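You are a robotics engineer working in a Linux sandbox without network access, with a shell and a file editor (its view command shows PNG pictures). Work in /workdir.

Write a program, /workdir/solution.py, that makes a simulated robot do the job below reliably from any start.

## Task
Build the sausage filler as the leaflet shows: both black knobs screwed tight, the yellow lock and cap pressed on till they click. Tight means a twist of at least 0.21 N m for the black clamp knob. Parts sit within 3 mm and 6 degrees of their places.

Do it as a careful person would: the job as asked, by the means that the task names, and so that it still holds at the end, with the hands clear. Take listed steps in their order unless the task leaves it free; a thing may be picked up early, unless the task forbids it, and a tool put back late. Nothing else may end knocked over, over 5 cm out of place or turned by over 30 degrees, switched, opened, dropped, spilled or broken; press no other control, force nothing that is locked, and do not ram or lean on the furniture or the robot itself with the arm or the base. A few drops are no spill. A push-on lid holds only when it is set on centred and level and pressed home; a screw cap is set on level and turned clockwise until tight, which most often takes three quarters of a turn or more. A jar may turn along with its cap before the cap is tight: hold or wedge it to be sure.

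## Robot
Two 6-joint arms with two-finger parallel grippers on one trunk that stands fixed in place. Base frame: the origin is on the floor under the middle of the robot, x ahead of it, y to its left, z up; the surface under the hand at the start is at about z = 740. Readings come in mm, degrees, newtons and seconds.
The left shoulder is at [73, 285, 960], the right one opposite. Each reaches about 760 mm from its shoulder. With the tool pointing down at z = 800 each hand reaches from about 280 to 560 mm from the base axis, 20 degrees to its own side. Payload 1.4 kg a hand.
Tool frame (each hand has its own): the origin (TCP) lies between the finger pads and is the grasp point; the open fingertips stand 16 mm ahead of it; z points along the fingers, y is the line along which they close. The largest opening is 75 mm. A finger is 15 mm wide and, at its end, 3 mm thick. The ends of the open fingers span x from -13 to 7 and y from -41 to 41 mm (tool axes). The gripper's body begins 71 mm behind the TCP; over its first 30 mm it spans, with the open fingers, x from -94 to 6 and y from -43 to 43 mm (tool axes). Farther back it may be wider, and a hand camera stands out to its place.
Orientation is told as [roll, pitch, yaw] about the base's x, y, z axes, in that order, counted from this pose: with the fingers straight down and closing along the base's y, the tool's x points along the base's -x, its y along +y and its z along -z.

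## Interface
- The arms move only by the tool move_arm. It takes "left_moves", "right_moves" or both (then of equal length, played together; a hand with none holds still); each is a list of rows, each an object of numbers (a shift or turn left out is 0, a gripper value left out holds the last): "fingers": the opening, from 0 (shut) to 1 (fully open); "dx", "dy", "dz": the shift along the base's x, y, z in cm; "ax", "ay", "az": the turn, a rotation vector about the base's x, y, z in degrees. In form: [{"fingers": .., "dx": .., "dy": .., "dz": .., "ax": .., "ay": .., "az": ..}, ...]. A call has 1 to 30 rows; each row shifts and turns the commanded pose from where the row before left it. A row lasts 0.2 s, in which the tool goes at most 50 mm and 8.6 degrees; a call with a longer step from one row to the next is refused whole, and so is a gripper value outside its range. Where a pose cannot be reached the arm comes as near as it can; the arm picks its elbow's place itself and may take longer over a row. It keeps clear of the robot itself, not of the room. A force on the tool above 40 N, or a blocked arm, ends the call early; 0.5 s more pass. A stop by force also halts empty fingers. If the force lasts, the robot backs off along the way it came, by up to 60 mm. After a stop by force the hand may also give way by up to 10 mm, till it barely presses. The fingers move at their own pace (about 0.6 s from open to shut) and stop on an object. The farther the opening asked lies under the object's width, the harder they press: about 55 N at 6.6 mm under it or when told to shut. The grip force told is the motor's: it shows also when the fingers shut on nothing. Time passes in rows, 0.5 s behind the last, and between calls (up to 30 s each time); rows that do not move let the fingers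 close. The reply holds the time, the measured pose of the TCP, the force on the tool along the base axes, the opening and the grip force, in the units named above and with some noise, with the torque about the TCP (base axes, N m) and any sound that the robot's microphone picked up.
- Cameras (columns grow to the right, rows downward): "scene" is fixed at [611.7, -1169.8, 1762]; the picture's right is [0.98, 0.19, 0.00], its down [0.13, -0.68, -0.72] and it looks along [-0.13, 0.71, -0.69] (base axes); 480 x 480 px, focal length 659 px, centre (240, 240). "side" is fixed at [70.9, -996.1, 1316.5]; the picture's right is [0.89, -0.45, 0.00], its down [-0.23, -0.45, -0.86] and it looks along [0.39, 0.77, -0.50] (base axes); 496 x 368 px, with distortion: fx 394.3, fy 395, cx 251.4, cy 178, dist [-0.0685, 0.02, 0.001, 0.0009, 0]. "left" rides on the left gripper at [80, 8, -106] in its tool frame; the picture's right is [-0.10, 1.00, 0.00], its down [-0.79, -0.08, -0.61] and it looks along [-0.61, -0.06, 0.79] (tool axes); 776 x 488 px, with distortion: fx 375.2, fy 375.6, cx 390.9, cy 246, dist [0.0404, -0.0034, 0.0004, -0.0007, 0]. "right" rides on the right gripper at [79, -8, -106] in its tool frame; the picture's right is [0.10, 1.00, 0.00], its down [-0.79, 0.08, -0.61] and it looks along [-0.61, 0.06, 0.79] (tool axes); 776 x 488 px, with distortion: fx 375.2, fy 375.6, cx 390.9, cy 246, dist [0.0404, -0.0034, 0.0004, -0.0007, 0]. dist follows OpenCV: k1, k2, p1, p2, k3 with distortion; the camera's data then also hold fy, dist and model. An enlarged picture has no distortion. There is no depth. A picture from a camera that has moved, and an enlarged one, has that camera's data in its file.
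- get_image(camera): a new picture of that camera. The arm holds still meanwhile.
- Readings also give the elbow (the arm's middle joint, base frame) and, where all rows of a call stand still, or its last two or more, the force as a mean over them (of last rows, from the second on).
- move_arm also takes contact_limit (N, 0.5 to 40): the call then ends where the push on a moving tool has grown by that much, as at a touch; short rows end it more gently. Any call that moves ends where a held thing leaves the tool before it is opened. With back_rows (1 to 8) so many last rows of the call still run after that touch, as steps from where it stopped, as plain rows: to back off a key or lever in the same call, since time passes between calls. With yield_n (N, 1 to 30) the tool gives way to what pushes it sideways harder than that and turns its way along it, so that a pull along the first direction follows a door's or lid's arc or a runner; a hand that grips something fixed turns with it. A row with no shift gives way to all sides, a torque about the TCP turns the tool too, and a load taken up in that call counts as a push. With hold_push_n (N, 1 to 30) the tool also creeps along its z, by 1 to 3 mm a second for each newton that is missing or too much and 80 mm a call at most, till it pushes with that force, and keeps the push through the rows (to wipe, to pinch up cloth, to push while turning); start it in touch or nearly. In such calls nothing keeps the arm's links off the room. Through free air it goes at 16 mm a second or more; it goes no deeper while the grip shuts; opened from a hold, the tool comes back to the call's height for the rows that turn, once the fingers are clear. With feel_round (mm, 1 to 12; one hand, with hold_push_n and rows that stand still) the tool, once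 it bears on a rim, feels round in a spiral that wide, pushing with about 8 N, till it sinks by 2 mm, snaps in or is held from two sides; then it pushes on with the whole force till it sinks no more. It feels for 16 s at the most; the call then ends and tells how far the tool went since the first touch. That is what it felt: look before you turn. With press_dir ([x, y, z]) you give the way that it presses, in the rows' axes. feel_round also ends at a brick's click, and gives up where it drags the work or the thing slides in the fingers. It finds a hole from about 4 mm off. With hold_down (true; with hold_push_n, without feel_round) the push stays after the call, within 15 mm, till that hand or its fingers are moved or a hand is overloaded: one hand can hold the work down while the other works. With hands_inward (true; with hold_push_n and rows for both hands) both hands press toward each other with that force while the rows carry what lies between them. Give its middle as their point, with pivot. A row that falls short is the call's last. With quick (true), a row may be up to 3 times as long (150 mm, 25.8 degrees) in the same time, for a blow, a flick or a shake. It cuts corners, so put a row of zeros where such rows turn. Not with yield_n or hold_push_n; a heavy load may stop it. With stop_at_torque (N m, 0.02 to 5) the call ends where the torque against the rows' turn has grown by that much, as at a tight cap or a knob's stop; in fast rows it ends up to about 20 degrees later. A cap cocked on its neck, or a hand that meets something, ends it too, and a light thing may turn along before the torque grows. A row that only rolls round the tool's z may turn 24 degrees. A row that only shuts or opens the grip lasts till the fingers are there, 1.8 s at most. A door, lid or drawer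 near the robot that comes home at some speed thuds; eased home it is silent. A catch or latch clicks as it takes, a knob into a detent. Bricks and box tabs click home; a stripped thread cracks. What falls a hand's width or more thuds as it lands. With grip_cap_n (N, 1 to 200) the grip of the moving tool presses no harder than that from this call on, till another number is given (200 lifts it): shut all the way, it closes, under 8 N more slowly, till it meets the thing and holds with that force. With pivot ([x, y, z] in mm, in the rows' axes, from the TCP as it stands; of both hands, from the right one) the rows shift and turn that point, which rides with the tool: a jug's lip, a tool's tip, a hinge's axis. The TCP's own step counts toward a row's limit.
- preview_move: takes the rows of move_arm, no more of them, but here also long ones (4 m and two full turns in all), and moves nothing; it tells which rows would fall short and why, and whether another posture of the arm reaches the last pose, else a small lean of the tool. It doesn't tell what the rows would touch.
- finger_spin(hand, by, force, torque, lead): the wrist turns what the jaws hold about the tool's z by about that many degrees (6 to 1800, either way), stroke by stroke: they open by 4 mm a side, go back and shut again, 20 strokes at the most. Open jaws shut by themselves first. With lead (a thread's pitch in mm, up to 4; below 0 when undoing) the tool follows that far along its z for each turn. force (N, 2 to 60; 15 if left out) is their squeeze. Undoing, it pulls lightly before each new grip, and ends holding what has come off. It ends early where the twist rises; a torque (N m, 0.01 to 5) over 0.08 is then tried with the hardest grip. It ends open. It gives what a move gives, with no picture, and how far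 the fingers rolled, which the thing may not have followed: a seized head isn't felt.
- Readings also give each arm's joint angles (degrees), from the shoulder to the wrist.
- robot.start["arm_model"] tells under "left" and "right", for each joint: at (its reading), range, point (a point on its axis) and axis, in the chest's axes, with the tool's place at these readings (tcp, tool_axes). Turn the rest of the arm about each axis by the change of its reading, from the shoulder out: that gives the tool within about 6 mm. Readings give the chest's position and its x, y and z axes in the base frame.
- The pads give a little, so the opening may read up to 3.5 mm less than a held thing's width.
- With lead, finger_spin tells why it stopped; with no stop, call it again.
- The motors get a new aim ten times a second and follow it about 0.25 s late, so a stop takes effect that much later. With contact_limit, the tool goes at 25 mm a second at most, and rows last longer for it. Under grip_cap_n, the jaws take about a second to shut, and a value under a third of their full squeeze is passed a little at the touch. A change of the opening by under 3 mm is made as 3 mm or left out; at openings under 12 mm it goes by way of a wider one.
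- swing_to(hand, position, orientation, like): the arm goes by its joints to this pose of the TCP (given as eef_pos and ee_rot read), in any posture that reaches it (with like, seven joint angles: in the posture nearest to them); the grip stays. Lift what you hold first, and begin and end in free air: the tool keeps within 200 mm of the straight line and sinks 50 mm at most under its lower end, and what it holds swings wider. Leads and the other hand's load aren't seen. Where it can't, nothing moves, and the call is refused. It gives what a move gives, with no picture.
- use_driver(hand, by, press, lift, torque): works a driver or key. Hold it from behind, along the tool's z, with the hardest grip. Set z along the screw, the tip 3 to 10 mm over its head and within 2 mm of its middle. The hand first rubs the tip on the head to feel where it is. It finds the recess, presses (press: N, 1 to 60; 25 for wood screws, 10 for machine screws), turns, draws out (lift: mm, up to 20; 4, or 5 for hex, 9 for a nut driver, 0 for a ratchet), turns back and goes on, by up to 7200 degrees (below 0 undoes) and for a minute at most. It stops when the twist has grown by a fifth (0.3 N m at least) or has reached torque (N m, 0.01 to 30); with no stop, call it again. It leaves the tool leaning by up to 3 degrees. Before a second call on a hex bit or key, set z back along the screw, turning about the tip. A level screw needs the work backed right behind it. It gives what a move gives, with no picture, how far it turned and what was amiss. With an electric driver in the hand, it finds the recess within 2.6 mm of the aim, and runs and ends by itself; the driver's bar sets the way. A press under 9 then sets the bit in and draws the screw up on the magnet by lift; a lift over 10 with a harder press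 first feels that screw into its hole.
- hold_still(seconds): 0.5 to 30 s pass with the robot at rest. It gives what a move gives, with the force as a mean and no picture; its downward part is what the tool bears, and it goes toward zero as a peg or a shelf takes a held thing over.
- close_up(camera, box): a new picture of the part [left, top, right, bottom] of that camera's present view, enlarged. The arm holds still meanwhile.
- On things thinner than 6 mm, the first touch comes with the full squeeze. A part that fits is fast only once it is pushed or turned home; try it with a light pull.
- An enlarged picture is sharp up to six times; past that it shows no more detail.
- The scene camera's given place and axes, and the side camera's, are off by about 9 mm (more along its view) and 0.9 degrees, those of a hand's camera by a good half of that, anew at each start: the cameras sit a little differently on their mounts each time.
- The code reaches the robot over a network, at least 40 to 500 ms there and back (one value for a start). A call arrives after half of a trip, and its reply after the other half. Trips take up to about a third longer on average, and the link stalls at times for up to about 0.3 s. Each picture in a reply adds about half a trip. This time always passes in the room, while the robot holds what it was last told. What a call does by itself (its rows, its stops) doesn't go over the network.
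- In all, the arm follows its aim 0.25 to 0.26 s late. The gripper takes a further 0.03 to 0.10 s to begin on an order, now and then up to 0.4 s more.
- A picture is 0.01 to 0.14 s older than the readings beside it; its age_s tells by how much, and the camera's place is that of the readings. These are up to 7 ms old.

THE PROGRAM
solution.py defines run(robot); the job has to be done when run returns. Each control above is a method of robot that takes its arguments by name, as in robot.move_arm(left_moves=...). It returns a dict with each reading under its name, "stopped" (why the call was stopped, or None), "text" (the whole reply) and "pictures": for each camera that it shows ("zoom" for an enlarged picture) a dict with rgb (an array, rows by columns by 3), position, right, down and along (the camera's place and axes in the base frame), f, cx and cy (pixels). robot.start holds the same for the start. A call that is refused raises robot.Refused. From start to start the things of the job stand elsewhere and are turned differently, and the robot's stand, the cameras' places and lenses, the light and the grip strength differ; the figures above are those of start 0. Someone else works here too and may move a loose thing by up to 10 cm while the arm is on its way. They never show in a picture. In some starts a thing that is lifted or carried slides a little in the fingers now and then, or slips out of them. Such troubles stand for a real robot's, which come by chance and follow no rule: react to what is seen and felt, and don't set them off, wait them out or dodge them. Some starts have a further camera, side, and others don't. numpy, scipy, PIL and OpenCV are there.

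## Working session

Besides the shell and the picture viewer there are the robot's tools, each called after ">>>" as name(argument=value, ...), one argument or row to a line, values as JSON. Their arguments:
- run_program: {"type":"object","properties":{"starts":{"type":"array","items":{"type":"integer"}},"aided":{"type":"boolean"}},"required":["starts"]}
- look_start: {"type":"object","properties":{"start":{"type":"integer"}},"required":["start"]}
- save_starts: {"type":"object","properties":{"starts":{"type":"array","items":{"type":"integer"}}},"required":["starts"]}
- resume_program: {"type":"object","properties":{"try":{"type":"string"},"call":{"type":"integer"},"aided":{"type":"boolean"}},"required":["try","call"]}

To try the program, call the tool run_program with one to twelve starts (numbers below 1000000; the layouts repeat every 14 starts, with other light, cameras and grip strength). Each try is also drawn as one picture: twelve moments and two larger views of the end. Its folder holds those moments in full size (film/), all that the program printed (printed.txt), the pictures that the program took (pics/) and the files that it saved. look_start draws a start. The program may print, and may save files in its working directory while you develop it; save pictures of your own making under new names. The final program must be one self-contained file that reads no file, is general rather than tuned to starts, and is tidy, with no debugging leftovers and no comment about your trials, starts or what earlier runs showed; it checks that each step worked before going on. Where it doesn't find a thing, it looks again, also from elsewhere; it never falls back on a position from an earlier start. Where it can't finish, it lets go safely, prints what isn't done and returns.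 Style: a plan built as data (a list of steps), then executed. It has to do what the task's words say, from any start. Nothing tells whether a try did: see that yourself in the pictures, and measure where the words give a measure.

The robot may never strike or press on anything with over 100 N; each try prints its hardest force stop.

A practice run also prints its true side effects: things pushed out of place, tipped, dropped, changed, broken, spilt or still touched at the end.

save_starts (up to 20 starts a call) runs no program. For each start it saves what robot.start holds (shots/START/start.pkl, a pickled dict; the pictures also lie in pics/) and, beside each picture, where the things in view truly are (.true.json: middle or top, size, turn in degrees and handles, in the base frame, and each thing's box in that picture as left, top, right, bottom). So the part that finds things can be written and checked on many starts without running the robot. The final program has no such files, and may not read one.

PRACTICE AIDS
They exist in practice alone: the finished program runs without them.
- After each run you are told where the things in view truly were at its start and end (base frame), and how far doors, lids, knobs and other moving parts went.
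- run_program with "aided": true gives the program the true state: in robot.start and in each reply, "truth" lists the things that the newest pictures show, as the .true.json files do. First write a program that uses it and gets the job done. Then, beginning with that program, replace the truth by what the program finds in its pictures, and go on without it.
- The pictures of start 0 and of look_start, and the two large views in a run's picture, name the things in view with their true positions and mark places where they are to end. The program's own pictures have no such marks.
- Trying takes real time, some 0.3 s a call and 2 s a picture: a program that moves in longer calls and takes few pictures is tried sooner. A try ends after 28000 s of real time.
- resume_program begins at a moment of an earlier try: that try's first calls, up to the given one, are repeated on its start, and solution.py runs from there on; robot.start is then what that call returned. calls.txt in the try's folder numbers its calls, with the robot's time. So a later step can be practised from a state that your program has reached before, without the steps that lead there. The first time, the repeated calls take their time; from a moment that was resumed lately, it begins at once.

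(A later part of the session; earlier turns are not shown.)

>>> run_program(
  starts=[70,71,72,73,74,75,76,77,78,79,80,81],
)

```text
start 70: the program ran to its end; ended at 2145 s after 993 calls; force stops 0; side effects: none; picture: runs/049_start70/film.png
truly, at the start (base frame, mm): sausage filler base middle [525.0, -126.0, 841.0], turned -24.0 degrees; filling nozzle middle [523.0, 26.0, 753.0], turned -100.0 degrees; blue sealing ring middle [420.0, 264.0, 756.0], turned -80.0 degrees; filler barrel middle [641.0, 125.0, 795.0], turned 160.0 degrees; piston middle [631.0, 299.0, 829.0], turned 65.0 degrees; red bridge middle [580.0, -393.0, 761.0], turned -79.0 degrees; nylon washer middle [453.0, -368.0, 742.0], turned 61.0 degrees; nylon washer middle [318.0, -423.0, 742.0], turned 117.0 degrees; hand wheel middle [402.0, -561.0, 747.0], turned 2.0 degrees; yellow nozzle lock middle [297.0, -84.0, 746.0], turned 175.0 degrees; black clamp knob middle [373.0, -207.0, 748.0], turned 1.0 degrees; black clamp knob middle [638.0, -260.0, 748.0], turned -173.0 degrees; yellow spindle cap middle [344.0, -153.0, 748.0], turned -119.0 degrees; washer rest middle [390.0, -290.0, 747.0], turned -90.0 degrees; lock rest middle [390.0, 160.0, 746.0], turned -90.0 degrees; nozzle rest middle [430.0, 70.0, 748.0], turned -90.0 degrees
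truly, at the end (base frame, mm): sausage filler base middle [406.0, -83.0, 841.0], turned -38.0 degrees; filling nozzle middle [347.0, -159.0, 773.0], turned -38.0 degrees; blue sealing ring middle [410.0, -79.0, 797.0], turned -145.0 degrees; filler barrel middle [408.0, -78.0, 854.0], turned 121.0 degrees; piston middle [409.0, -78.0, 888.0], turned 53.0 degrees; red bridge middle [408.0, -78.0, 914.0], turned -38.0 degrees; nylon washer middle [466.0, -122.0, 921.0], turned 89.0 degrees; nylon washer middle [353.0, -35.0, 921.0], turned -164.0 degrees; hand wheel middle [408.0, -78.0, 959.0], turned 53.0 degrees; yellow nozzle lock middle [373.0, -125.0, 807.0], turned 142.0 degrees; black clamp knob middle [466.0, -123.0, 932.0], turned -18.0 degrees; black clamp knob middle [352.0, -35.0, 932.0], turned -152.0 degrees; yellow spindle cap middle [409.0, -78.0, 975.0], turned -107.0 degrees; washer rest middle [390.0, -290.0, 747.0], turned -90.0 degrees; seal board middle [424.0, 272.0, 747.0], turned -80.0 degrees; lock rest middle [390.0, 160.0, 746.0], turned -90.0 degrees
The sausage filler is built.

start 71: the program ran to its end; ended at 2487 s after 1148 calls; force stops 0; side effects: none; picture: runs/049_start71/film.png
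truly, at the start (base frame, mm): sausage filler base middle [628.0, 18.0, 841.0], turned 117.0 degrees; filling nozzle middle [362.0, 250.0, 753.0], turned -151.0 degrees; blue sealing ring middle [472.0, 436.0, 756.0], turned -92.0 degrees; filler barrel middle [711.0, 269.0, 795.0], turned -87.0 degrees; piston middle [603.0, 468.0, 829.0], turned 171.0 degrees; red bridge middle [690.0, -201.0, 761.0], turned -94.0 degrees; nylon washer middle [390.0, -120.0, 742.0], turned 51.0 degrees; nylon washer middle [349.0, -279.0, 742.0], turned -119.0 degrees; hand wheel middle [462.0, -336.0, 747.0], turned -156.0 degrees; yellow nozzle lock middle [385.0, 143.0, 746.0], turned 2.0 degrees; black clamp knob middle [409.0, -39.0, 748.0], turned -16.0 degrees; black clamp knob middle [517.0, -130.0, 748.0], turned 10.0 degrees; yellow spindle cap middle [524.0, -224.0, 748.0], turned -111.0 degrees; washer rest middle [440.0, -140.0, 747.0], turned -90.0 degrees; nozzle rest middle [480.0, 220.0, 748.0], turned -90.0 degrees; lock rest middle [440.0, 310.0, 746.0], turned -90.0 degrees
truly, at the end (base frame, mm): sausage filler base middle [378.0, 89.0, 841.0], turned 89.0 degrees; filling nozzle middle [474.0, 88.0, 773.0], turned 89.0 degrees; blue sealing ring middle [373.0, 90.0, 797.0], turned -164.0 degrees; filler barrel middle [372.0, 89.0, 854.0], turned -121.0 degrees; piston middle [373.0, 89.0, 888.0], turned 89.0 degrees; red bridge middle [373.0, 90.0, 914.0], turned -90.0 degrees; nylon washer middle [374.0, 162.0, 921.0], turned 50.0 degrees; nylon washer middle [371.0, 18.0, 921.0], turned -70.0 degrees; hand wheel middle [372.0, 90.0, 959.0], turned -90.0 degrees; yellow nozzle lock middle [431.0, 89.0, 807.0], turned 88.0 degrees; black clamp knob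 middle [373.0, 161.0, 932.0], turned 4.0 degrees; black clamp knob middle [372.0, 17.0, 932.0], turned 29.0 degrees; yellow spindle cap middle [373.0, 89.0, 975.0], turned -80.0 degrees; seal board middle [476.0, 431.0, 747.0], turned -91.0 degrees; lock rest middle [440.0, 310.0, 746.0], turned -90.0 degrees
The sausage filler is built.

start 72: the program ran to its end; ended at 3203 s after 1322 calls; force stops 0; side effects: none; picture: runs/049_start72/film.png
truly, at the start (base frame, mm): sausage filler base middle [399.0, -200.0, 841.0], turned 6.0 degrees; filling nozzle middle [223.0, -71.0, 753.0], turned -180.0 degrees; blue sealing ring middle [434.0, 220.0, 756.0], turned -61.0 degrees; filler barrel middle [675.0, -46.0, 795.0], turned 122.0 degrees; piston middle [571.0, 132.0, 829.0], turned 86.0 degrees; red bridge middle [438.0, -487.0, 761.0], turned -120.0 degrees; nylon washer middle [456.0, -364.0, 742.0], turned -70.0 degrees; nylon washer middle [222.0, -260.0, 742.0], turned -176.0 degrees; hand wheel middle [297.0, -608.0, 747.0], turned 117.0 degrees; yellow nozzle lock middle [379.0, 97.0, 746.0], turned 86.0 degrees; black clamp knob middle [209.0, -207.0, 748.0], turned -174.0 degrees; black clamp knob middle [561.0, -263.0, 748.0], turned -161.0 degrees; yellow spindle cap middle [526.0, -366.0, 748.0], turned -60.0 degrees; lock rest middle [290.0, 60.0, 746.0], turned -90.0 degrees; nozzle rest middle [330.0, -30.0, 748.0], turned -90.0 degrees; washer rest middle [290.0, -390.0, 747.0], turned -90.0 degrees
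truly, at the end (base frame, mm): sausage filler base middle [399.0, -200.0, 841.0], turned 6.0 degrees; filling nozzle middle [409.0, -296.0, 773.0], turned 6.0 degrees; blue sealing ring middle [399.0, -194.0, 797.0], turned -99.0 degrees; filler barrel middle [399.0, -194.0, 854.0], turned 133.0 degrees; piston middle [399.0, -194.0, 888.0], turned 97.0 degrees; red bridge middle [398.0, -195.0, 914.0], turned -174.0 degrees; nylon washer middle [470.0, -187.0, 921.0], turned -49.0 degrees; nylon washer middle [327.0, -202.0, 921.0], turned -157.0 degrees; hand wheel middle [398.0, -194.0, 959.0], turned -173.0 degrees; yellow nozzle lock middle [405.0, -253.0, 807.0], turned -173.0 degrees; black clamp knob middle [327.0, -202.0, 932.0], turned 67.0 degrees; black clamp knob middle [470.0, -187.0, 932.0], turned -164.0 degrees; yellow spindle cap middle [399.0, -194.0, 975.0], turned -29.0 degrees; washer rest middle [290.0, -390.0, 747.0], turned -90.0 degrees; bridge rest middle [438.0, -487.0, 748.0], turned -120.0 degrees; seal board middle [433.0, 227.0, 747.0], turned -61.0 degrees
Setback: the base is not where it was.
Setback: the black knob cannot be made out over the base.
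The sausage filler is built.

start 73: the program ran to its end; ended at 2062 s after 1022 calls; force stops 0; side effects: none; picture: runs/049_start73/film.png
truly, at the start (base frame, mm): sausage filler base middle [385.0, -169.0, 841.0], turned -104.0 degrees; filling nozzle middle [314.0, 267.0, 753.0], turned -23.0 degrees; blue sealing ring middle [416.0, 243.0, 756.0], turned -92.0 degrees; filler barrel middle [506.0, 56.0, 795.0], turned -116.0 degrees; piston middle [601.0, -206.0, 829.0], turned -39.0 degrees; red bridge middle [531.0, -411.0, 761.0], turned -95.0 degrees; nylon washer middle [261.0, -321.0, 742.0], turned -47.0 degrees; nylon washer middle [352.0, -494.0, 742.0], turned -95.0 degrees; hand wheel middle [475.0, -564.0, 747.0], turned 86.0 degrees; yellow nozzle lock middle [644.0, 170.0, 746.0], turned -9.0 degrees; black clamp knob middle [257.0, -181.0, 748.0], turned -107.0 degrees; black clamp knob middle [636.0, -338.0, 748.0], turned -21.0 degrees; yellow spindle cap middle [355.0, -419.0, 748.0], turned 120.0 degrees; washer rest middle [340.0, -340.0, 747.0], turned -90.0 degrees; lock rest middle [340.0, 110.0, 746.0], turned -90.0 degrees; nozzle rest middle [380.0, 20.0, 748.0], turned -90.0 degrees
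truly, at the end (base frame, mm): sausage filler base middle [434.0, -152.0, 841.0], turned -90.0 degrees; filling nozzle middle [337.0, -153.0, 773.0], turned -90.0 degrees; blue sealing ring middle [439.0, -151.0, 797.0], turned -124.0 degrees; filler barrel middle [439.0, -152.0, 854.0], turned -150.0 degrees; piston middle [440.0, -152.0, 888.0], turned 1.0 degrees; red bridge middle [440.0, -152.0, 914.0], turned 90.0 degrees; nylon washer middle [439.0, -80.0, 921.0], turned 53.0 degrees; nylon washer middle [440.0, -223.0, 921.0], turned -52.0 degrees; hand wheel middle [439.0, -152.0, 959.0], turned 91.0 degrees; yellow nozzle lock middle [380.0, -152.0, 807.0], turned 90.0 degrees; black clamp knob middle [439.0, -224.0, 932.0], turned -161.0 degrees; black clamp knob middle [439.0, -80.0, 932.0], turned -5.0 degrees; yellow spindle cap middle [440.0, -152.0, 975.0], turned 151.0 degrees; washer rest middle [340.0, -340.0, 747.0], turned -90.0 degrees; seal board middle [418.0, 236.0, 747.0], turned -91.0 degrees; bridge rest middle [531.0, -411.0, 748.0], turned -95.0 degrees
The sausage filler is built.

start 74: the program ran to its end; ended at 2420 s after 1168 calls; force stops 0; side effects: none; picture: runs/049_start74/film.png
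truly, at the start (base frame, mm): sausage filler base middle [633.0, 46.0, 841.0], turned -81.0 degrees; filling nozzle middle [372.0, 139.0, 753.0], turned 28.0 degrees; blue sealing ring middle [429.0, 407.0, 756.0], turned -89.0 degrees; filler barrel middle [629.0, 332.0, 795.0], turned 14.0 degrees; piston middle [695.0, 490.0, 829.0], turned 23.0 degrees; red bridge middle [631.0, -174.0, 761.0], turned -72.0 degrees; nylon washer middle [369.0, -46.0, 742.0], turned -31.0 degrees; nylon washer middle [420.0, 37.0, 742.0], turned -162.0 degrees; hand wheel middle [414.0, -331.0, 747.0], turned 141.0 degrees; yellow nozzle lock middle [480.0, 20.0, 746.0], turned 71.0 degrees; black clamp knob middle [465.0, 103.0, 748.0], turned 175.0 degrees; black clamp knob middle [501.0, -204.0, 748.0], turned 2.0 degrees; yellow spindle cap middle [422.0, -45.0, 748.0], turned -37.0 degrees; nozzle rest middle [480.0, 220.0, 748.0], turned -90.0 degrees; lock rest middle [440.0, 310.0, 746.0], turned -90.0 degrees; seal board middle [429.0, 407.0, 747.0], turned -89.0 degrees
truly, at the end (base frame, mm): sausage filler base middle [433.0, 84.0, 841.0], turned 3.0 degrees; filling nozzle middle [438.0, -12.0, 773.0], turned 3.0 degrees; blue sealing ring middle [433.0, 89.0, 797.0], turned -148.0 degrees; filler barrel middle [432.0, 89.0, 854.0], turned -14.0 degrees; piston middle [432.0, 90.0, 888.0], turned 2.0 degrees; red bridge middle [432.0, 89.0, 914.0], turned 3.0 degrees; nylon washer middle [362.0, 85.0, 921.0], turned -20.0 degrees; nylon washer middle [505.0, 93.0, 921.0], turned -158.0 degrees; hand wheel middle [432.0, 90.0, 959.0], turned -177.0 degrees; yellow nozzle lock middle [436.0, 30.0, 807.0], turned -177.0 degrees; black clamp knob middle [505.0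, 93.0, 932.0], turned 161.0 degrees; black clamp knob middle [361.0, 85.0, 932.0], turned 17.0 degrees; yellow spindle cap middle [432.0, 90.0, 975.0], turned -4.0 degrees; seal board middle [428.0, 415.0, 747.0], turned -90.0 degrees; lock rest middle [440.0, 310.0, 746.0], turned -90.0 degrees; nozzle rest middle [480.0, 220.0, 748.0], turned -90.0 degrees
Setback: the black knob is not where it was.
The sausage filler is built.

start 75: the program ran to its end; ended at 2057 s after 928 calls; force stops 0; side effects: none; picture: runs/049_start75/film.png
truly, at the start (base frame, mm): sausage filler base middle [538.0, 209.0, 841.0], turned -137.0 degrees; filling nozzle middle [397.0, 20.0, 753.0], turned 82.0 degrees; blue sealing ring middle [246.0, 313.0, 756.0], turned -47.0 degrees; filler barrel middle [454.0, 382.0, 795.0], turned -108.0 degrees; piston middle [277.0, 468.0, 829.0], turned -9.0 degrees; red bridge middle [605.0, -38.0, 761.0], turned -23.0 degrees; nylon washer middle [464.0, -83.0, 742.0], turned -53.0 degrees; nylon washer middle [654.0, -292.0, 751.0], turned -75.0 degrees; hand wheel middle [612.0, -270.0, 747.0], turned -62.0 degrees; yellow nozzle lock middle [348.0, -65.0, 746.0], turned -178.0 degrees; black clamp knob middle [229.0, 74.0, 748.0], turned -92.0 degrees; black clamp knob middle [473.0, 84.0, 748.0], turned -107.0 degrees; yellow spindle cap middle [707.0, 67.0, 748.0], turned 44.0 degrees; seal board middle [246.0, 313.0, 747.0], turned -47.0 degrees; lock rest middle [233.0, 177.0, 746.0], turned -45.0 degrees; nozzle rest middle [325.0, 141.0, 748.0], turned -45.0 degrees
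truly, at the end (base frame, mm): sausage filler base middle [448.0, 387.0, 841.0], turned -9.0 degrees; filling nozzle middle [433.0, 291.0, 773.0], turned -9.0 degrees; blue sealing ring middle [448.0, 393.0, 797.0], turned 72.0 degrees; filler barrel middle [448.0, 392.0, 854.0], turned -102.0 degrees; piston middle [447.0, 391.0, 888.0], turned -9.0 degrees; red bridge middle [448.0, 392.0, 914.0], turned -9.0 degrees; nylon washer middle [520.0, 381.0, 921.0], turned -145.0 degrees; nylon washer middle [657.0, -293.0, 751.0], turned -112.0 degrees; hand wheel middle [379.0, -15.0, 747.0], turned -27.0 degrees; yellow nozzle lock middle [439.0, 334.0, 807.0], turned 171.0 degrees; black clamp knob middle [229.0, 74.0, 748.0], turned -92.0 degrees; black clamp knob middle [473.0, 82.0, 748.0], turned -108.0 degrees; yellow spindle cap middle [707.0, 67.0, 748.0], turned 44.0 degrees; seal board middle [246.0, 313.0, 747.0], turned -47.0 degrees; lock rest middle [233.0, 177.0, 746.0], turned -45.0 degrees; nozzle rest middle [325.0, 141.0, 748.0], turned -45.0 degrees
Setback: the blue ring does not sit well.
Setback: the washer has slipped from the fingers.
Setback: the washer is not where it was.
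Setback: the washer is not where it was.
Setback: the washer is not where it was.
Setback: the washer is not where it was.
Setback: the washer is not where it was.
Setback: the washer is not where it was.
Not done: fit part (washer), fit part (black knob), tighten (black knob), fit part (black knob), tighten (black knob), fit part (hand wheel), fit part (yellow cap), press (yellow cap), rest

start 76: the program ran to its end; ended at 2406 s after 1064 calls; force stops 0; side effects: none; picture: runs/049_start76/film.png
truly, at the start (base frame, mm): sausage filler base middle [577.0, -36.0, 841.0], turned 105.0 degrees; filling nozzle middle [304.0, -78.0, 753.0], turned 175.0 degrees; blue sealing ring middle [344.0, 358.0, 756.0], turned -107.0 degrees; filler barrel middle [586.0, 172.0, 795.0], turned -57.0 degrees; piston middle [529.0, 322.0, 829.0], turned -133.0 degrees; red bridge middle [572.0, -250.0, 761.0], turned -103.0 degrees; nylon washer middle [320.0, 13.0, 746.0], turned 7.0 degrees; nylon washer middle [440.0, -92.0, 742.0], turned -21.0 degrees; hand wheel middle [369.0, -391.0, 747.0], turned -180.0 degrees; yellow nozzle lock middle [423.0, 220.0, 746.0], turned -128.0 degrees; black clamp knob middle [478.0, -283.0, 748.0], turned 123.0 degrees; black clamp knob middle [417.0, -40.0, 748.0], turned -69.0 degrees; yellow spindle cap middle [515.0, -463.0, 748.0], turned -138.0 degrees; washer rest middle [340.0, -240.0, 747.0], turned -90.0 degrees; nozzle rest middle [329.0, 45.0, 748.0], turned -107.0 degrees; lock rest middle [340.0, 210.0, 746.0], turned -90.0 degrees
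truly, at the end (base frame, mm): sausage filler base middle [434.0, -100.0, 841.0], turned 22.0 degrees; filling nozzle middle [469.0, -190.0, 773.0], turned 22.0 degrees; blue sealing ring middle [432.0, -95.0, 797.0], turned -133.0 degrees; filler barrel middle [432.0, -96.0, 854.0], turned -94.0 degrees; piston middle [431.0, -95.0, 888.0], turned -154.0 degrees; red bridge middle [474.0, -542.0, 745.0], turned 164.0 degrees; nylon washer middle [320.0, 13.0, 746.0], turned 7.0 degrees; nylon washer middle [399.0, -267.0, 742.0], turned -52.0 degrees; hand wheel middle [474.0, -372.0, 747.0], turned 171.0 degrees; yellow nozzle lock middle [453.0, -151.0, 807.0], turned 21.0 degrees; black clamp knob middle [478.0, -283.0, 748.0], turned 123.0 degrees; black clamp knob middle [326.0, -540.0, 748.0], turned -141.0 degrees; yellow spindle cap middle [515.0, -463.0, 748.0], turned -138.0 degrees; seal board middle [345.0, 364.0, 747.0], turned -107.0 degrees; washer rest middle [340.0, -240.0, 747.0], turned -90.0 degrees; lock rest middle [340.0, 210.0, 746.0], turned -90.0 degrees
Setback: the piston is not to be seen on its seat.
Setback: the red bridge has slipped from the fingers.
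Setback: the hand wheel has slipped from the fingers.
Setback: the piston is not to be seen.
Setback: the piston is not to be seen.
Setback: the piston is not to be seen.
Not done: fit part (piston), fit part (red bridge), fit part (washer), fit part (washer), fit part (black knob), tighten (black knob), fit part (black knob), tighten (black knob), fit part (hand wheel), fit part (yellow cap), press (yellow cap), rest

start 77: the program ran to its end; ended at 1246 s after 687 calls; force stops 0; side effects: none; picture: runs/049_start77/film.png
truly, at the start (base frame, mm): sausage filler base middle [472.0, -152.0, 841.0], turned -169.0 degrees; filling nozzle middle [627.0, 202.0, 753.0], turned -56.0 degrees; blue sealing ring middle [420.0, 210.0, 756.0], turned -90.0 degrees; filler barrel middle [717.0, -98.0, 795.0], turned -141.0 degrees; piston middle [733.0, 66.0, 829.0], turned -169.0 degrees; red bridge middle [552.0, -345.0, 761.0], turned -91.0 degrees; nylon washer middle [378.0, -499.0, 742.0], turned -166.0 degrees; nylon washer middle [598.0, -631.0, 742.0], turned -103.0 degrees; hand wheel middle [512.0, -507.0, 747.0], turned 92.0 degrees; yellow nozzle lock middle [355.0, 19.0, 746.0], turned 3.0 degrees; black clamp knob middle [640.0, -285.0, 748.0], turned -176.0 degrees; black clamp knob middle [732.0, -233.0, 748.0], turned 148.0 degrees; yellow spindle cap middle [357.0, -314.0, 748.0], turned -162.0 degrees; washer rest middle [440.0, -340.0, 747.0], turned -90.0 degrees; lock rest middle [440.0, 110.0, 746.0], turned -90.0 degrees; nozzle rest middle [480.0, 20.0, 748.0], turned -90.0 degrees
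truly, at the end (base frame, mm): sausage filler base middle [436.0, -147.0, 841.0], turned 139.0 degrees; filling nozzle middle [500.0, -74.0, 773.0], turned 139.0 degrees; blue sealing ring middle [433.0, -150.0, 797.0], turned -118.0 degrees; filler barrel middle [617.0, -84.0, 795.0], turned -136.0 degrees; piston middle [733.0, 66.0, 829.0], turned -169.0 degrees; red bridge middle [552.0, -345.0, 761.0], turned -91.0 degrees; nylon washer middle [378.0, -499.0, 742.0], turned -166.0 degrees; nylon washer middle [598.0, -631.0, 742.0], turned -103.0 degrees; hand wheel middle [512.0, -507.0, 747.0], turned 92.0 degrees; yellow nozzle lock middle [472.0, -106.0, 807.0], turned 140.0 degrees; black clamp knob middle [640.0, -285.0, 748.0], turned -176.0 degrees; black clamp knob middle [389.0, -430.0, 748.0], turned 123.0 degrees; yellow spindle cap middle [357.0, -314.0, 748.0], turned -162.0 degrees; washer rest middle [440.0, -340.0, 747.0], turned -90.0 degrees; seal board middle [422.0, 208.0, 747.0], turned -90.0 degrees; bridge rest middle [552.0, -345.0, 748.0], turned -91.0 degrees
Setback: the fingers missed the barrel.
Setback: the barrel is not where it was.
Setback: the right hand cannot reach there.
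Setback: the right hand cannot reach there.
Setback: the right hand cannot reach there.
Setback: the right hand cannot reach there.
Not done: fit part (barrel), fit part (piston), fit part (red bridge), fit part (washer), fit part (washer), fit part (black knob), tighten (black knob), fit part (black knob), tighten (black knob), fit part (hand wheel), fit part (yellow cap), press (yellow cap), rest

start 78: the program ran to its end; ended at 2276 s after 1164 calls; force stops 0; side effects: none; picture: runs/049_start78/film.png
truly, at the start (base frame, mm): sausage filler base middle [532.0, -52.0, 841.0], turned 114.0 degrees; filling nozzle middle [357.0, -88.0, 753.0], turned 135.0 degrees; blue sealing ring middle [363.0, 319.0, 756.0], turned -94.0 degrees; filler barrel middle [723.0, 117.0, 795.0], turned 129.0 degrees; piston middle [525.0, 323.0, 829.0], turned -74.0 degrees; red bridge middle [503.0, -338.0, 761.0], turned -93.0 degrees; nylon washer middle [280.0, -36.0, 742.0], turned -109.0 degrees; nylon washer middle [370.0, 3.0, 742.0], turned -152.0 degrees; hand wheel middle [300.0, -469.0, 747.0], turned -148.0 degrees; yellow nozzle lock middle [236.0, -105.0, 746.0], turned -86.0 degrees; black clamp knob middle [248.0, -207.0, 748.0], turned 2.0 degrees; black clamp knob middle [387.0, -373.0, 748.0], turned -171.0 degrees; yellow spindle cap middle [599.0, -259.0, 748.0], turned -20.0 degrees; nozzle rest middle [380.0, 120.0, 748.0], turned -90.0 degrees; washer rest middle [340.0, -240.0, 747.0], turned -90.0 degrees; lock rest middle [340.0, 210.0, 746.0], turned -90.0 degrees
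truly, at the end (base frame, mm): sausage filler base middle [396.0, -74.0, 841.0], turned 36.0 degrees; filling nozzle middle [454.0, -151.0, 773.0], turned 36.0 degrees; blue sealing ring middle [393.0, -69.0, 797.0], turned -118.0 degrees; filler barrel middle [392.0, -70.0, 854.0], turned 83.0 degrees; piston middle [392.0, -71.0, 888.0], turned -144.0 degrees; red bridge middle [392.0, -70.0, 914.0], turned 37.0 degrees; nylon washer middle [450.0, -27.0, 921.0], turned -121.0 degrees; nylon washer middle [334.0, -113.0, 921.0], turned 151.0 degrees; hand wheel middle [393.0, -71.0, 959.0], turned -53.0 degrees; yellow nozzle lock middle [428.0, -117.0, 807.0], turned 36.0 degrees; black clamp knob middle [335.0, -113.0, 932.0], turned -46.0 degrees; black clamp knob middle [451.0, -27.0, 932.0], turned -139.0 degrees; yellow spindle cap middle [392.0, -71.0, 975.0], turned 18.0 degrees; seal board middle [364.0, 328.0, 747.0], turned -94.0 degrees; washer rest middle [340.0, -240.0, 747.0], turned -90.0 degrees; lock rest middle [340.0, 210.0, 746.0], turned -90.0 degrees
The sausage filler is built.

start 79: the program ran to its end; ended at 2268 s after 1093 calls; force stops 0; side effects: none; picture: runs/049_start79/film.png
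truly, at the start (base frame, mm): sausage filler base middle [637.0, 7.0, 841.0], turned -83.0 degrees; filling nozzle middle [542.0, -178.0, 753.0], turned -54.0 degrees; blue sealing ring middle [481.0, 302.0, 756.0], turned -104.0 degrees; filler barrel middle [680.0, -190.0, 795.0], turned 45.0 degrees; piston middle [605.0, 266.0, 829.0], turned 9.0 degrees; red bridge middle [628.0, -384.0, 761.0], turned -84.0 degrees; nylon washer middle [459.0, -52.0, 742.0], turned 57.0 degrees; nylon washer middle [533.0, -257.0, 742.0], turned 20.0 degrees; hand wheel middle [437.0, -536.0, 747.0], turned -142.0 degrees; yellow nozzle lock middle [385.0, -35.0, 746.0], turned 134.0 degrees; black clamp knob middle [553.0, -338.0, 748.0], turned -172.0 degrees; black clamp knob middle [419.0, -111.0, 748.0], turned -148.0 degrees; yellow spindle cap middle [402.0, -173.0, 748.0], turned 173.0 degrees; lock rest middle [440.0, 160.0, 746.0], turned -90.0 degrees; nozzle rest middle [480.0, 70.0, 748.0], turned -90.0 degrees; seal board middle [481.0, 302.0, 747.0], turned -104.0 degrees
truly, at the end (base frame, mm): sausage filler base middle [382.0, -51.0, 841.0], turned 55.0 degrees; filling nozzle middle [461.0, -106.0, 773.0], turned 55.0 degrees; blue sealing ring middle [378.0, -47.0, 797.0], turned -165.0 degrees; filler barrel middle [378.0, -48.0, 854.0], turned 51.0 degrees; piston middle [378.0, -48.0, 888.0], turned -35.0 degrees; red bridge middle [379.0, -48.0, 914.0], turned 55.0 degrees; nylon washer middle [419.0, 12.0, 921.0], turned 62.0 degrees; nylon washer middle [337.0, -107.0, 921.0], turned 63.0 degrees; hand wheel middle [378.0, -48.0, 959.0], turned -34.0 degrees; yellow nozzle lock middle [426.0, -82.0, 807.0], turned 55.0 degrees; black clamp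 knob middle [337.0, -107.0, 932.0], turned -153.0 degrees; black clamp knob middle [418.0, 11.0, 932.0], turned -150.0 degrees; yellow spindle cap middle [378.0, -48.0, 975.0], turned -153.0 degrees; washer rest middle [440.0, -290.0, 747.0], turned -90.0 degrees; seal board middle [483.0, 294.0, 747.0], turned -104.0 degrees
Setback: the yellow cap is not where it was.
The sausage filler is built.

start 80: the program ran to its end; ended at 2416 s after 1170 calls; force stops 0; side effects: none; picture: runs/049_start80/film.png
truly, at the start (base frame, mm): sausage filler base middle [514.0, -11.0, 841.0], turned 89.0 degrees; filling nozzle middle [671.0, 83.0, 753.0], turned -144.0 degrees; blue sealing ring middle [436.0, 406.0, 756.0], turned -106.0 degrees; filler barrel middle [551.0, 248.0, 795.0], turned -100.0 degrees; piston middle [756.0, 229.0, 829.0], turned 97.0 degrees; red bridge middle [636.0, -253.0, 761.0], turned -92.0 degrees; nylon washer middle [535.0, -156.0, 742.0], turned 67.0 degrees; nylon washer middle [427.0, -284.0, 742.0], turned -111.0 degrees; hand wheel middle [610.0, -418.0, 747.0], turned -68.0 degrees; yellow nozzle lock middle [560.0, 158.0, 746.0], turned 146.0 degrees; black clamp knob middle [326.0, -80.0, 748.0], turned -132.0 degrees; black clamp knob middle [391.0, -19.0, 748.0], turned 70.0 degrees; yellow spindle cap middle [387.0, 41.0, 748.0], turned 173.0 degrees; washer rest middle [390.0, -190.0, 747.0], turned -90.0 degrees; nozzle rest middle [430.0, 170.0, 748.0], turned -90.0 degrees; lock rest middle [390.0, 260.0, 746.0], turned -90.0 degrees
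truly, at the end (base frame, mm): sausage filler base middle [385.0, -20.0, 841.0], turned 26.0 degrees; filling nozzle middle [427.0, -107.0, 773.0], turned 26.0 degrees; blue sealing ring middle [384.0, -16.0, 797.0], turned -171.0 degrees; filler barrel middle [382.0, -16.0, 854.0], turned -136.0 degrees; piston middle [382.0, -17.0, 888.0], turned 26.0 degrees; red bridge middle [382.0, -16.0, 914.0], turned -155.0 degrees; nylon washer middle [317.0, -47.0, 921.0], turned 93.0 degrees; nylon washer middle [447.0, 15.0, 921.0], turned -72.0 degrees; hand wheel middle [382.0, -16.0, 959.0], turned 27.0 degrees; yellow nozzle lock middle [408.0, -69.0, 807.0], turned 25.0 degrees; black clamp knob middle [318.0, -47.0, 932.0], turned -143.0 degrees; black clamp knob middle [447.0, 16.0, 932.0], turned 41.0 degrees; yellow spindle cap middle [382.0, -17.0, 975.0], turned 153.0 degrees; seal board middle [434.0, 411.0, 747.0], turned -106.0 degrees; lock rest middle [390.0, 260.0, 746.0], turned -90.0 degrees; washer rest middle [390.0, -190.0, 747.0], turned -90.0 degrees
The sausage filler is built.

start 81: the program ran to its end; ended at 3276 s after 1556 calls; force stops 0; side effects: none; picture: runs/049_start81/film.png
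truly, at the start (base frame, mm): sausage filler base middle [414.0, -232.0, 841.0], turned -88.0 degrees; filling nozzle middle [267.0, -185.0, 753.0], turned 42.0 degrees; blue sealing ring middle [415.0, 120.0, 756.0], turned -56.0 degrees; filler barrel middle [607.0, 8.0, 795.0], turned -25.0 degrees; piston middle [462.0, -57.0, 829.0], turned 9.0 degrees; red bridge middle [426.0, -445.0, 761.0], turned -114.0 degrees; nylon washer middle [534.0, -494.0, 742.0], turned 170.0 degrees; nylon washer middle [251.0, -303.0, 742.0], turned -11.0 degrees; hand wheel middle [494.0, -610.0, 747.0], turned -102.0 degrees; yellow nozzle lock middle [219.0, 112.0, 746.0], turned -56.0 degrees; black clamp knob middle [201.0, -453.0, 748.0], turned -109.0 degrees; black clamp knob middle [600.0, -172.0, 748.0], turned -68.0 degrees; yellow spindle cap middle [344.0, -391.0, 748.0], turned 19.0 degrees; washer rest middle [290.0, -390.0, 747.0], turned -90.0 degrees; bridge rest middle [426.0, -445.0, 748.0], turned -114.0 degrees; seal board middle [415.0, 120.0, 747.0], turned -56.0 degrees
truly, at the end (base frame, mm): 
Setback: the black knob has slipped from the fingers.
Setback: the black knob is not to be seen.
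Setback: the black knob is not to be seen.
Setback: the black knob does not sit well.
Setback: the black knob does not sit well.
Setback: the black knob does not sit well.
Not done: fit part (black knob), tighten (black knob), fit part (hand wheel), fit part (yellow cap), press (yellow cap), rest
```

```bash
cd /workdir; cat /tmp/mock_bg.txt | grep -v ' OK ' ; grep -c OK /tmp/mock_bg.txt; grep '!!\|NOW' /tmp/mock_bg.txt | cut -c1-250; ps aux | grep mock | head -3; ls runs/049_start81; head -5 runs/049_start81/calls.txt; ls runs/049_start81/pics | tail -4; df -h /workdir | tail -1
```

```text
4:-1 FAIL fit part (red bridge) cpu 44 sim 747: @(435,82|-20), !! THE RED BRIDGE CANNOT BE TAKEN., !! THE RED BRIDGE CANNOT BE TAKEN., 15 parks
4:-4 FAIL fit part (red bridge) cpu 41 sim 741: @(427,80|-24), !! THE RED BRIDGE CANNOT BE TAKEN., !! THE RED BRIDGE CANNOT BE TAKEN., 12 parks
4:-5 FAIL fit part (red bridge) cpu 49 sim 806: @(442,93|-19), @(432,86|-16), !! THE RED BRIDGE CANNOT BE TAKEN., !! THE RED BRIDGE CANNOT BE TAKEN., 18 parks
67
4:-1 FAIL fit part (red bridge) cpu 44 sim 747: @(435,82|-20), !! THE RED BRIDGE CANNOT BE TAKEN., !! THE RED BRIDGE CANNOT BE TAKEN., 15 parks
4:-4 FAIL fit part (red bridge) cpu 41 sim 741: @(427,80|-24), !! THE RED BRIDGE CANNOT BE TAKEN., !! THE RED BRIDGE CANNOT BE TAKEN., 12 parks
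4:-5 FAIL fit part (red bridge) cpu 49 sim 806: @(442,93|-19), @(432,86|-16), !! THE RED BRIDGE CANNOT BE TAKEN., !! THE RED BRIDGE CANNOT BE TAKEN., 18 parks
agent    12051  0.0  0.0   4320  2672 ?        S    19:12   0:00 grep mock
calls.txt
film
film.png
pics
printed.txt
solution.py
1 1.7 s move_arm
2 1.9 s get_image
3 2.3 s get_image
4 4.7 s move_arm
5 5.0 s get_image
997_left.json
997_left.png
998_right.json
998_right.png
/dev/vda        252G   14G   68G  18% /
```

View /workdir/runs/049_start81/film.png

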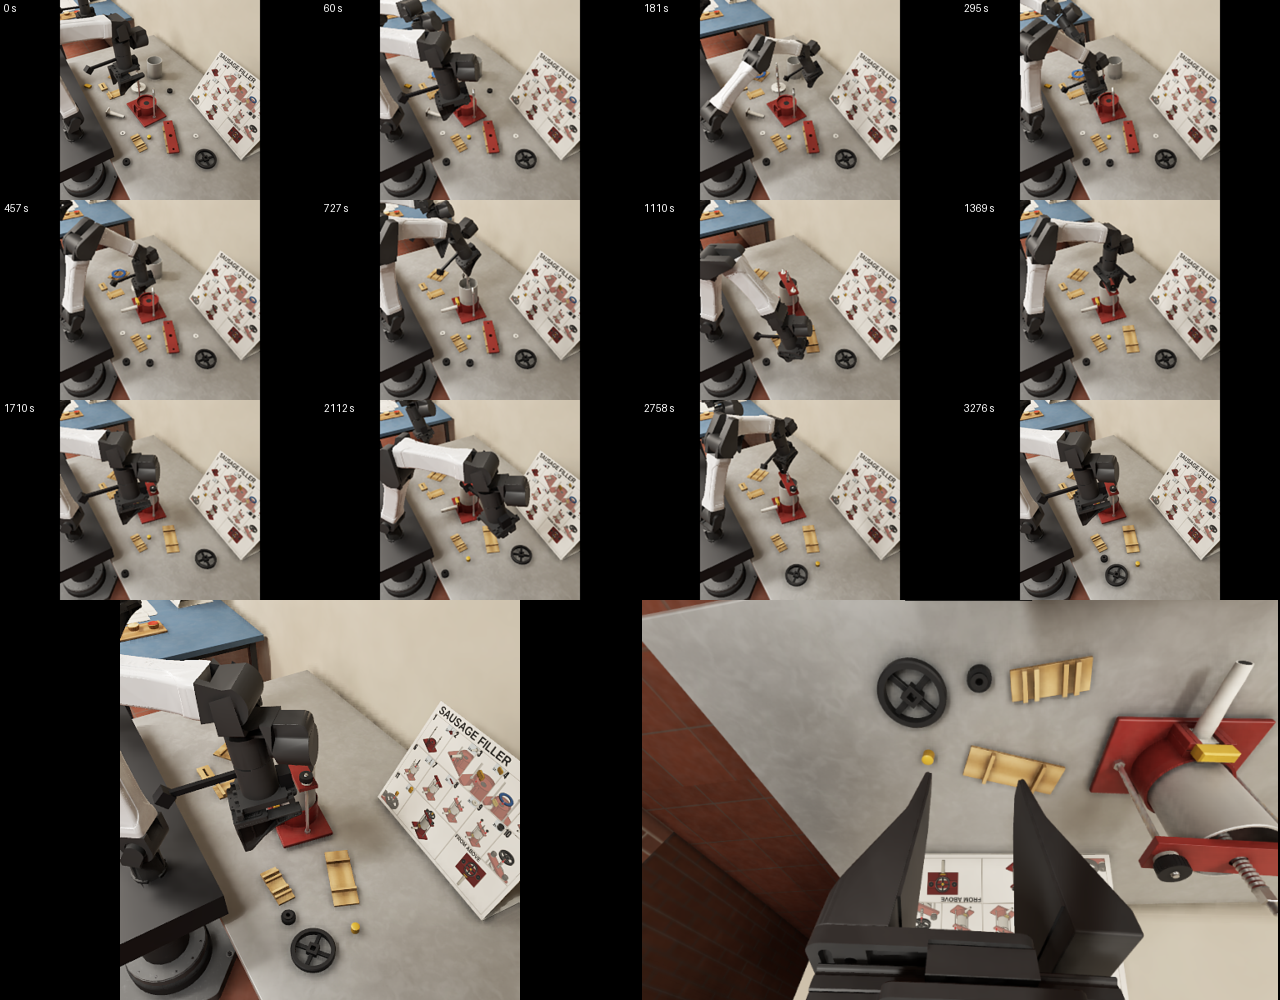

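```bash
cd /workdir && ls runs | tail -20 && wc -l src/*.py && for s in 75 76 77 81; do echo "== $s"; cat runs/049_start$s/printed.txt | tail -30; done
```

```text
048_start61
048_start62
048_start63
048_start65
048_start66
048_start67
048_start68
048_start69
049_start70
049_start71
049_start72
049_start73
049_start74
049_start75
049_start76
049_start77
049_start78
049_start79
049_start80
049_start81
   102 src/a_geometry.py
   173 src/b_shapes.py
   258 src/c_parts.py
   242 src/d_vision.py
   236 src/e_arm.py
    90 src/f_calibration.py
    82 src/i_rig.py
   114 src/j_survey.py
   297 src/k_scene.py
   539 src/l_planning.py
   796 src/m_skills.py
    59 src/n_plan.py
  2988 total
== 75
Setback: the blue ring does not sit well.
Setback: the washer has slipped from the fingers.
Setback: the washer is not where it was.
Setback: the washer is not where it was.
Setback: the washer is not where it was.
Setback: the washer is not where it was.
Setback: the washer is not where it was.
Setback: the washer is not where it was.
Not done: fit part (washer), fit part (black knob), tighten (black knob), fit part (black knob), tighten (black knob), fit part (hand wheel), fit part (yellow cap), press (yellow cap), rest
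== 76
Setback: the piston is not to be seen on its seat.
Setback: the red bridge has slipped from the fingers.
Setback: the hand wheel has slipped from the fingers.
Setback: the piston is not to be seen.
Setback: the piston is not to be seen.
Setback: the piston is not to be seen.
Not done: fit part (piston), fit part (red bridge), fit part (washer), fit part (washer), fit part (black knob), tighten (black knob), fit part (black knob), tighten (black knob), fit part (hand wheel), fit part (yellow cap), press (yellow cap), rest
== 77
Setback: the fingers missed the barrel.
Setback: the barrel is not where it was.
Setback: the right hand cannot reach there.
Setback: the right hand cannot reach there.
Setback: the right hand cannot reach there.
Setback: the right hand cannot reach there.
Not done: fit part (barrel), fit part (piston), fit part (red bridge), fit part (washer), fit part (washer), fit part (black knob), tighten (black knob), fit part (black knob), tighten (black knob), fit part (hand wheel), fit part (yellow cap), press (yellow cap), rest
== 81
Setback: the black knob has slipped from the fingers.
Setback: the black knob is not to be seen.
Setback: the black knob is not to be seen.
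Setback: the black knob does not sit well.
Setback: the black knob does not sit well.
Setback: the black knob does not sit well.
Not done: fit part (black knob), tighten (black knob), fit part (hand wheel), fit part (yellow cap), press (yellow cap), rest
```

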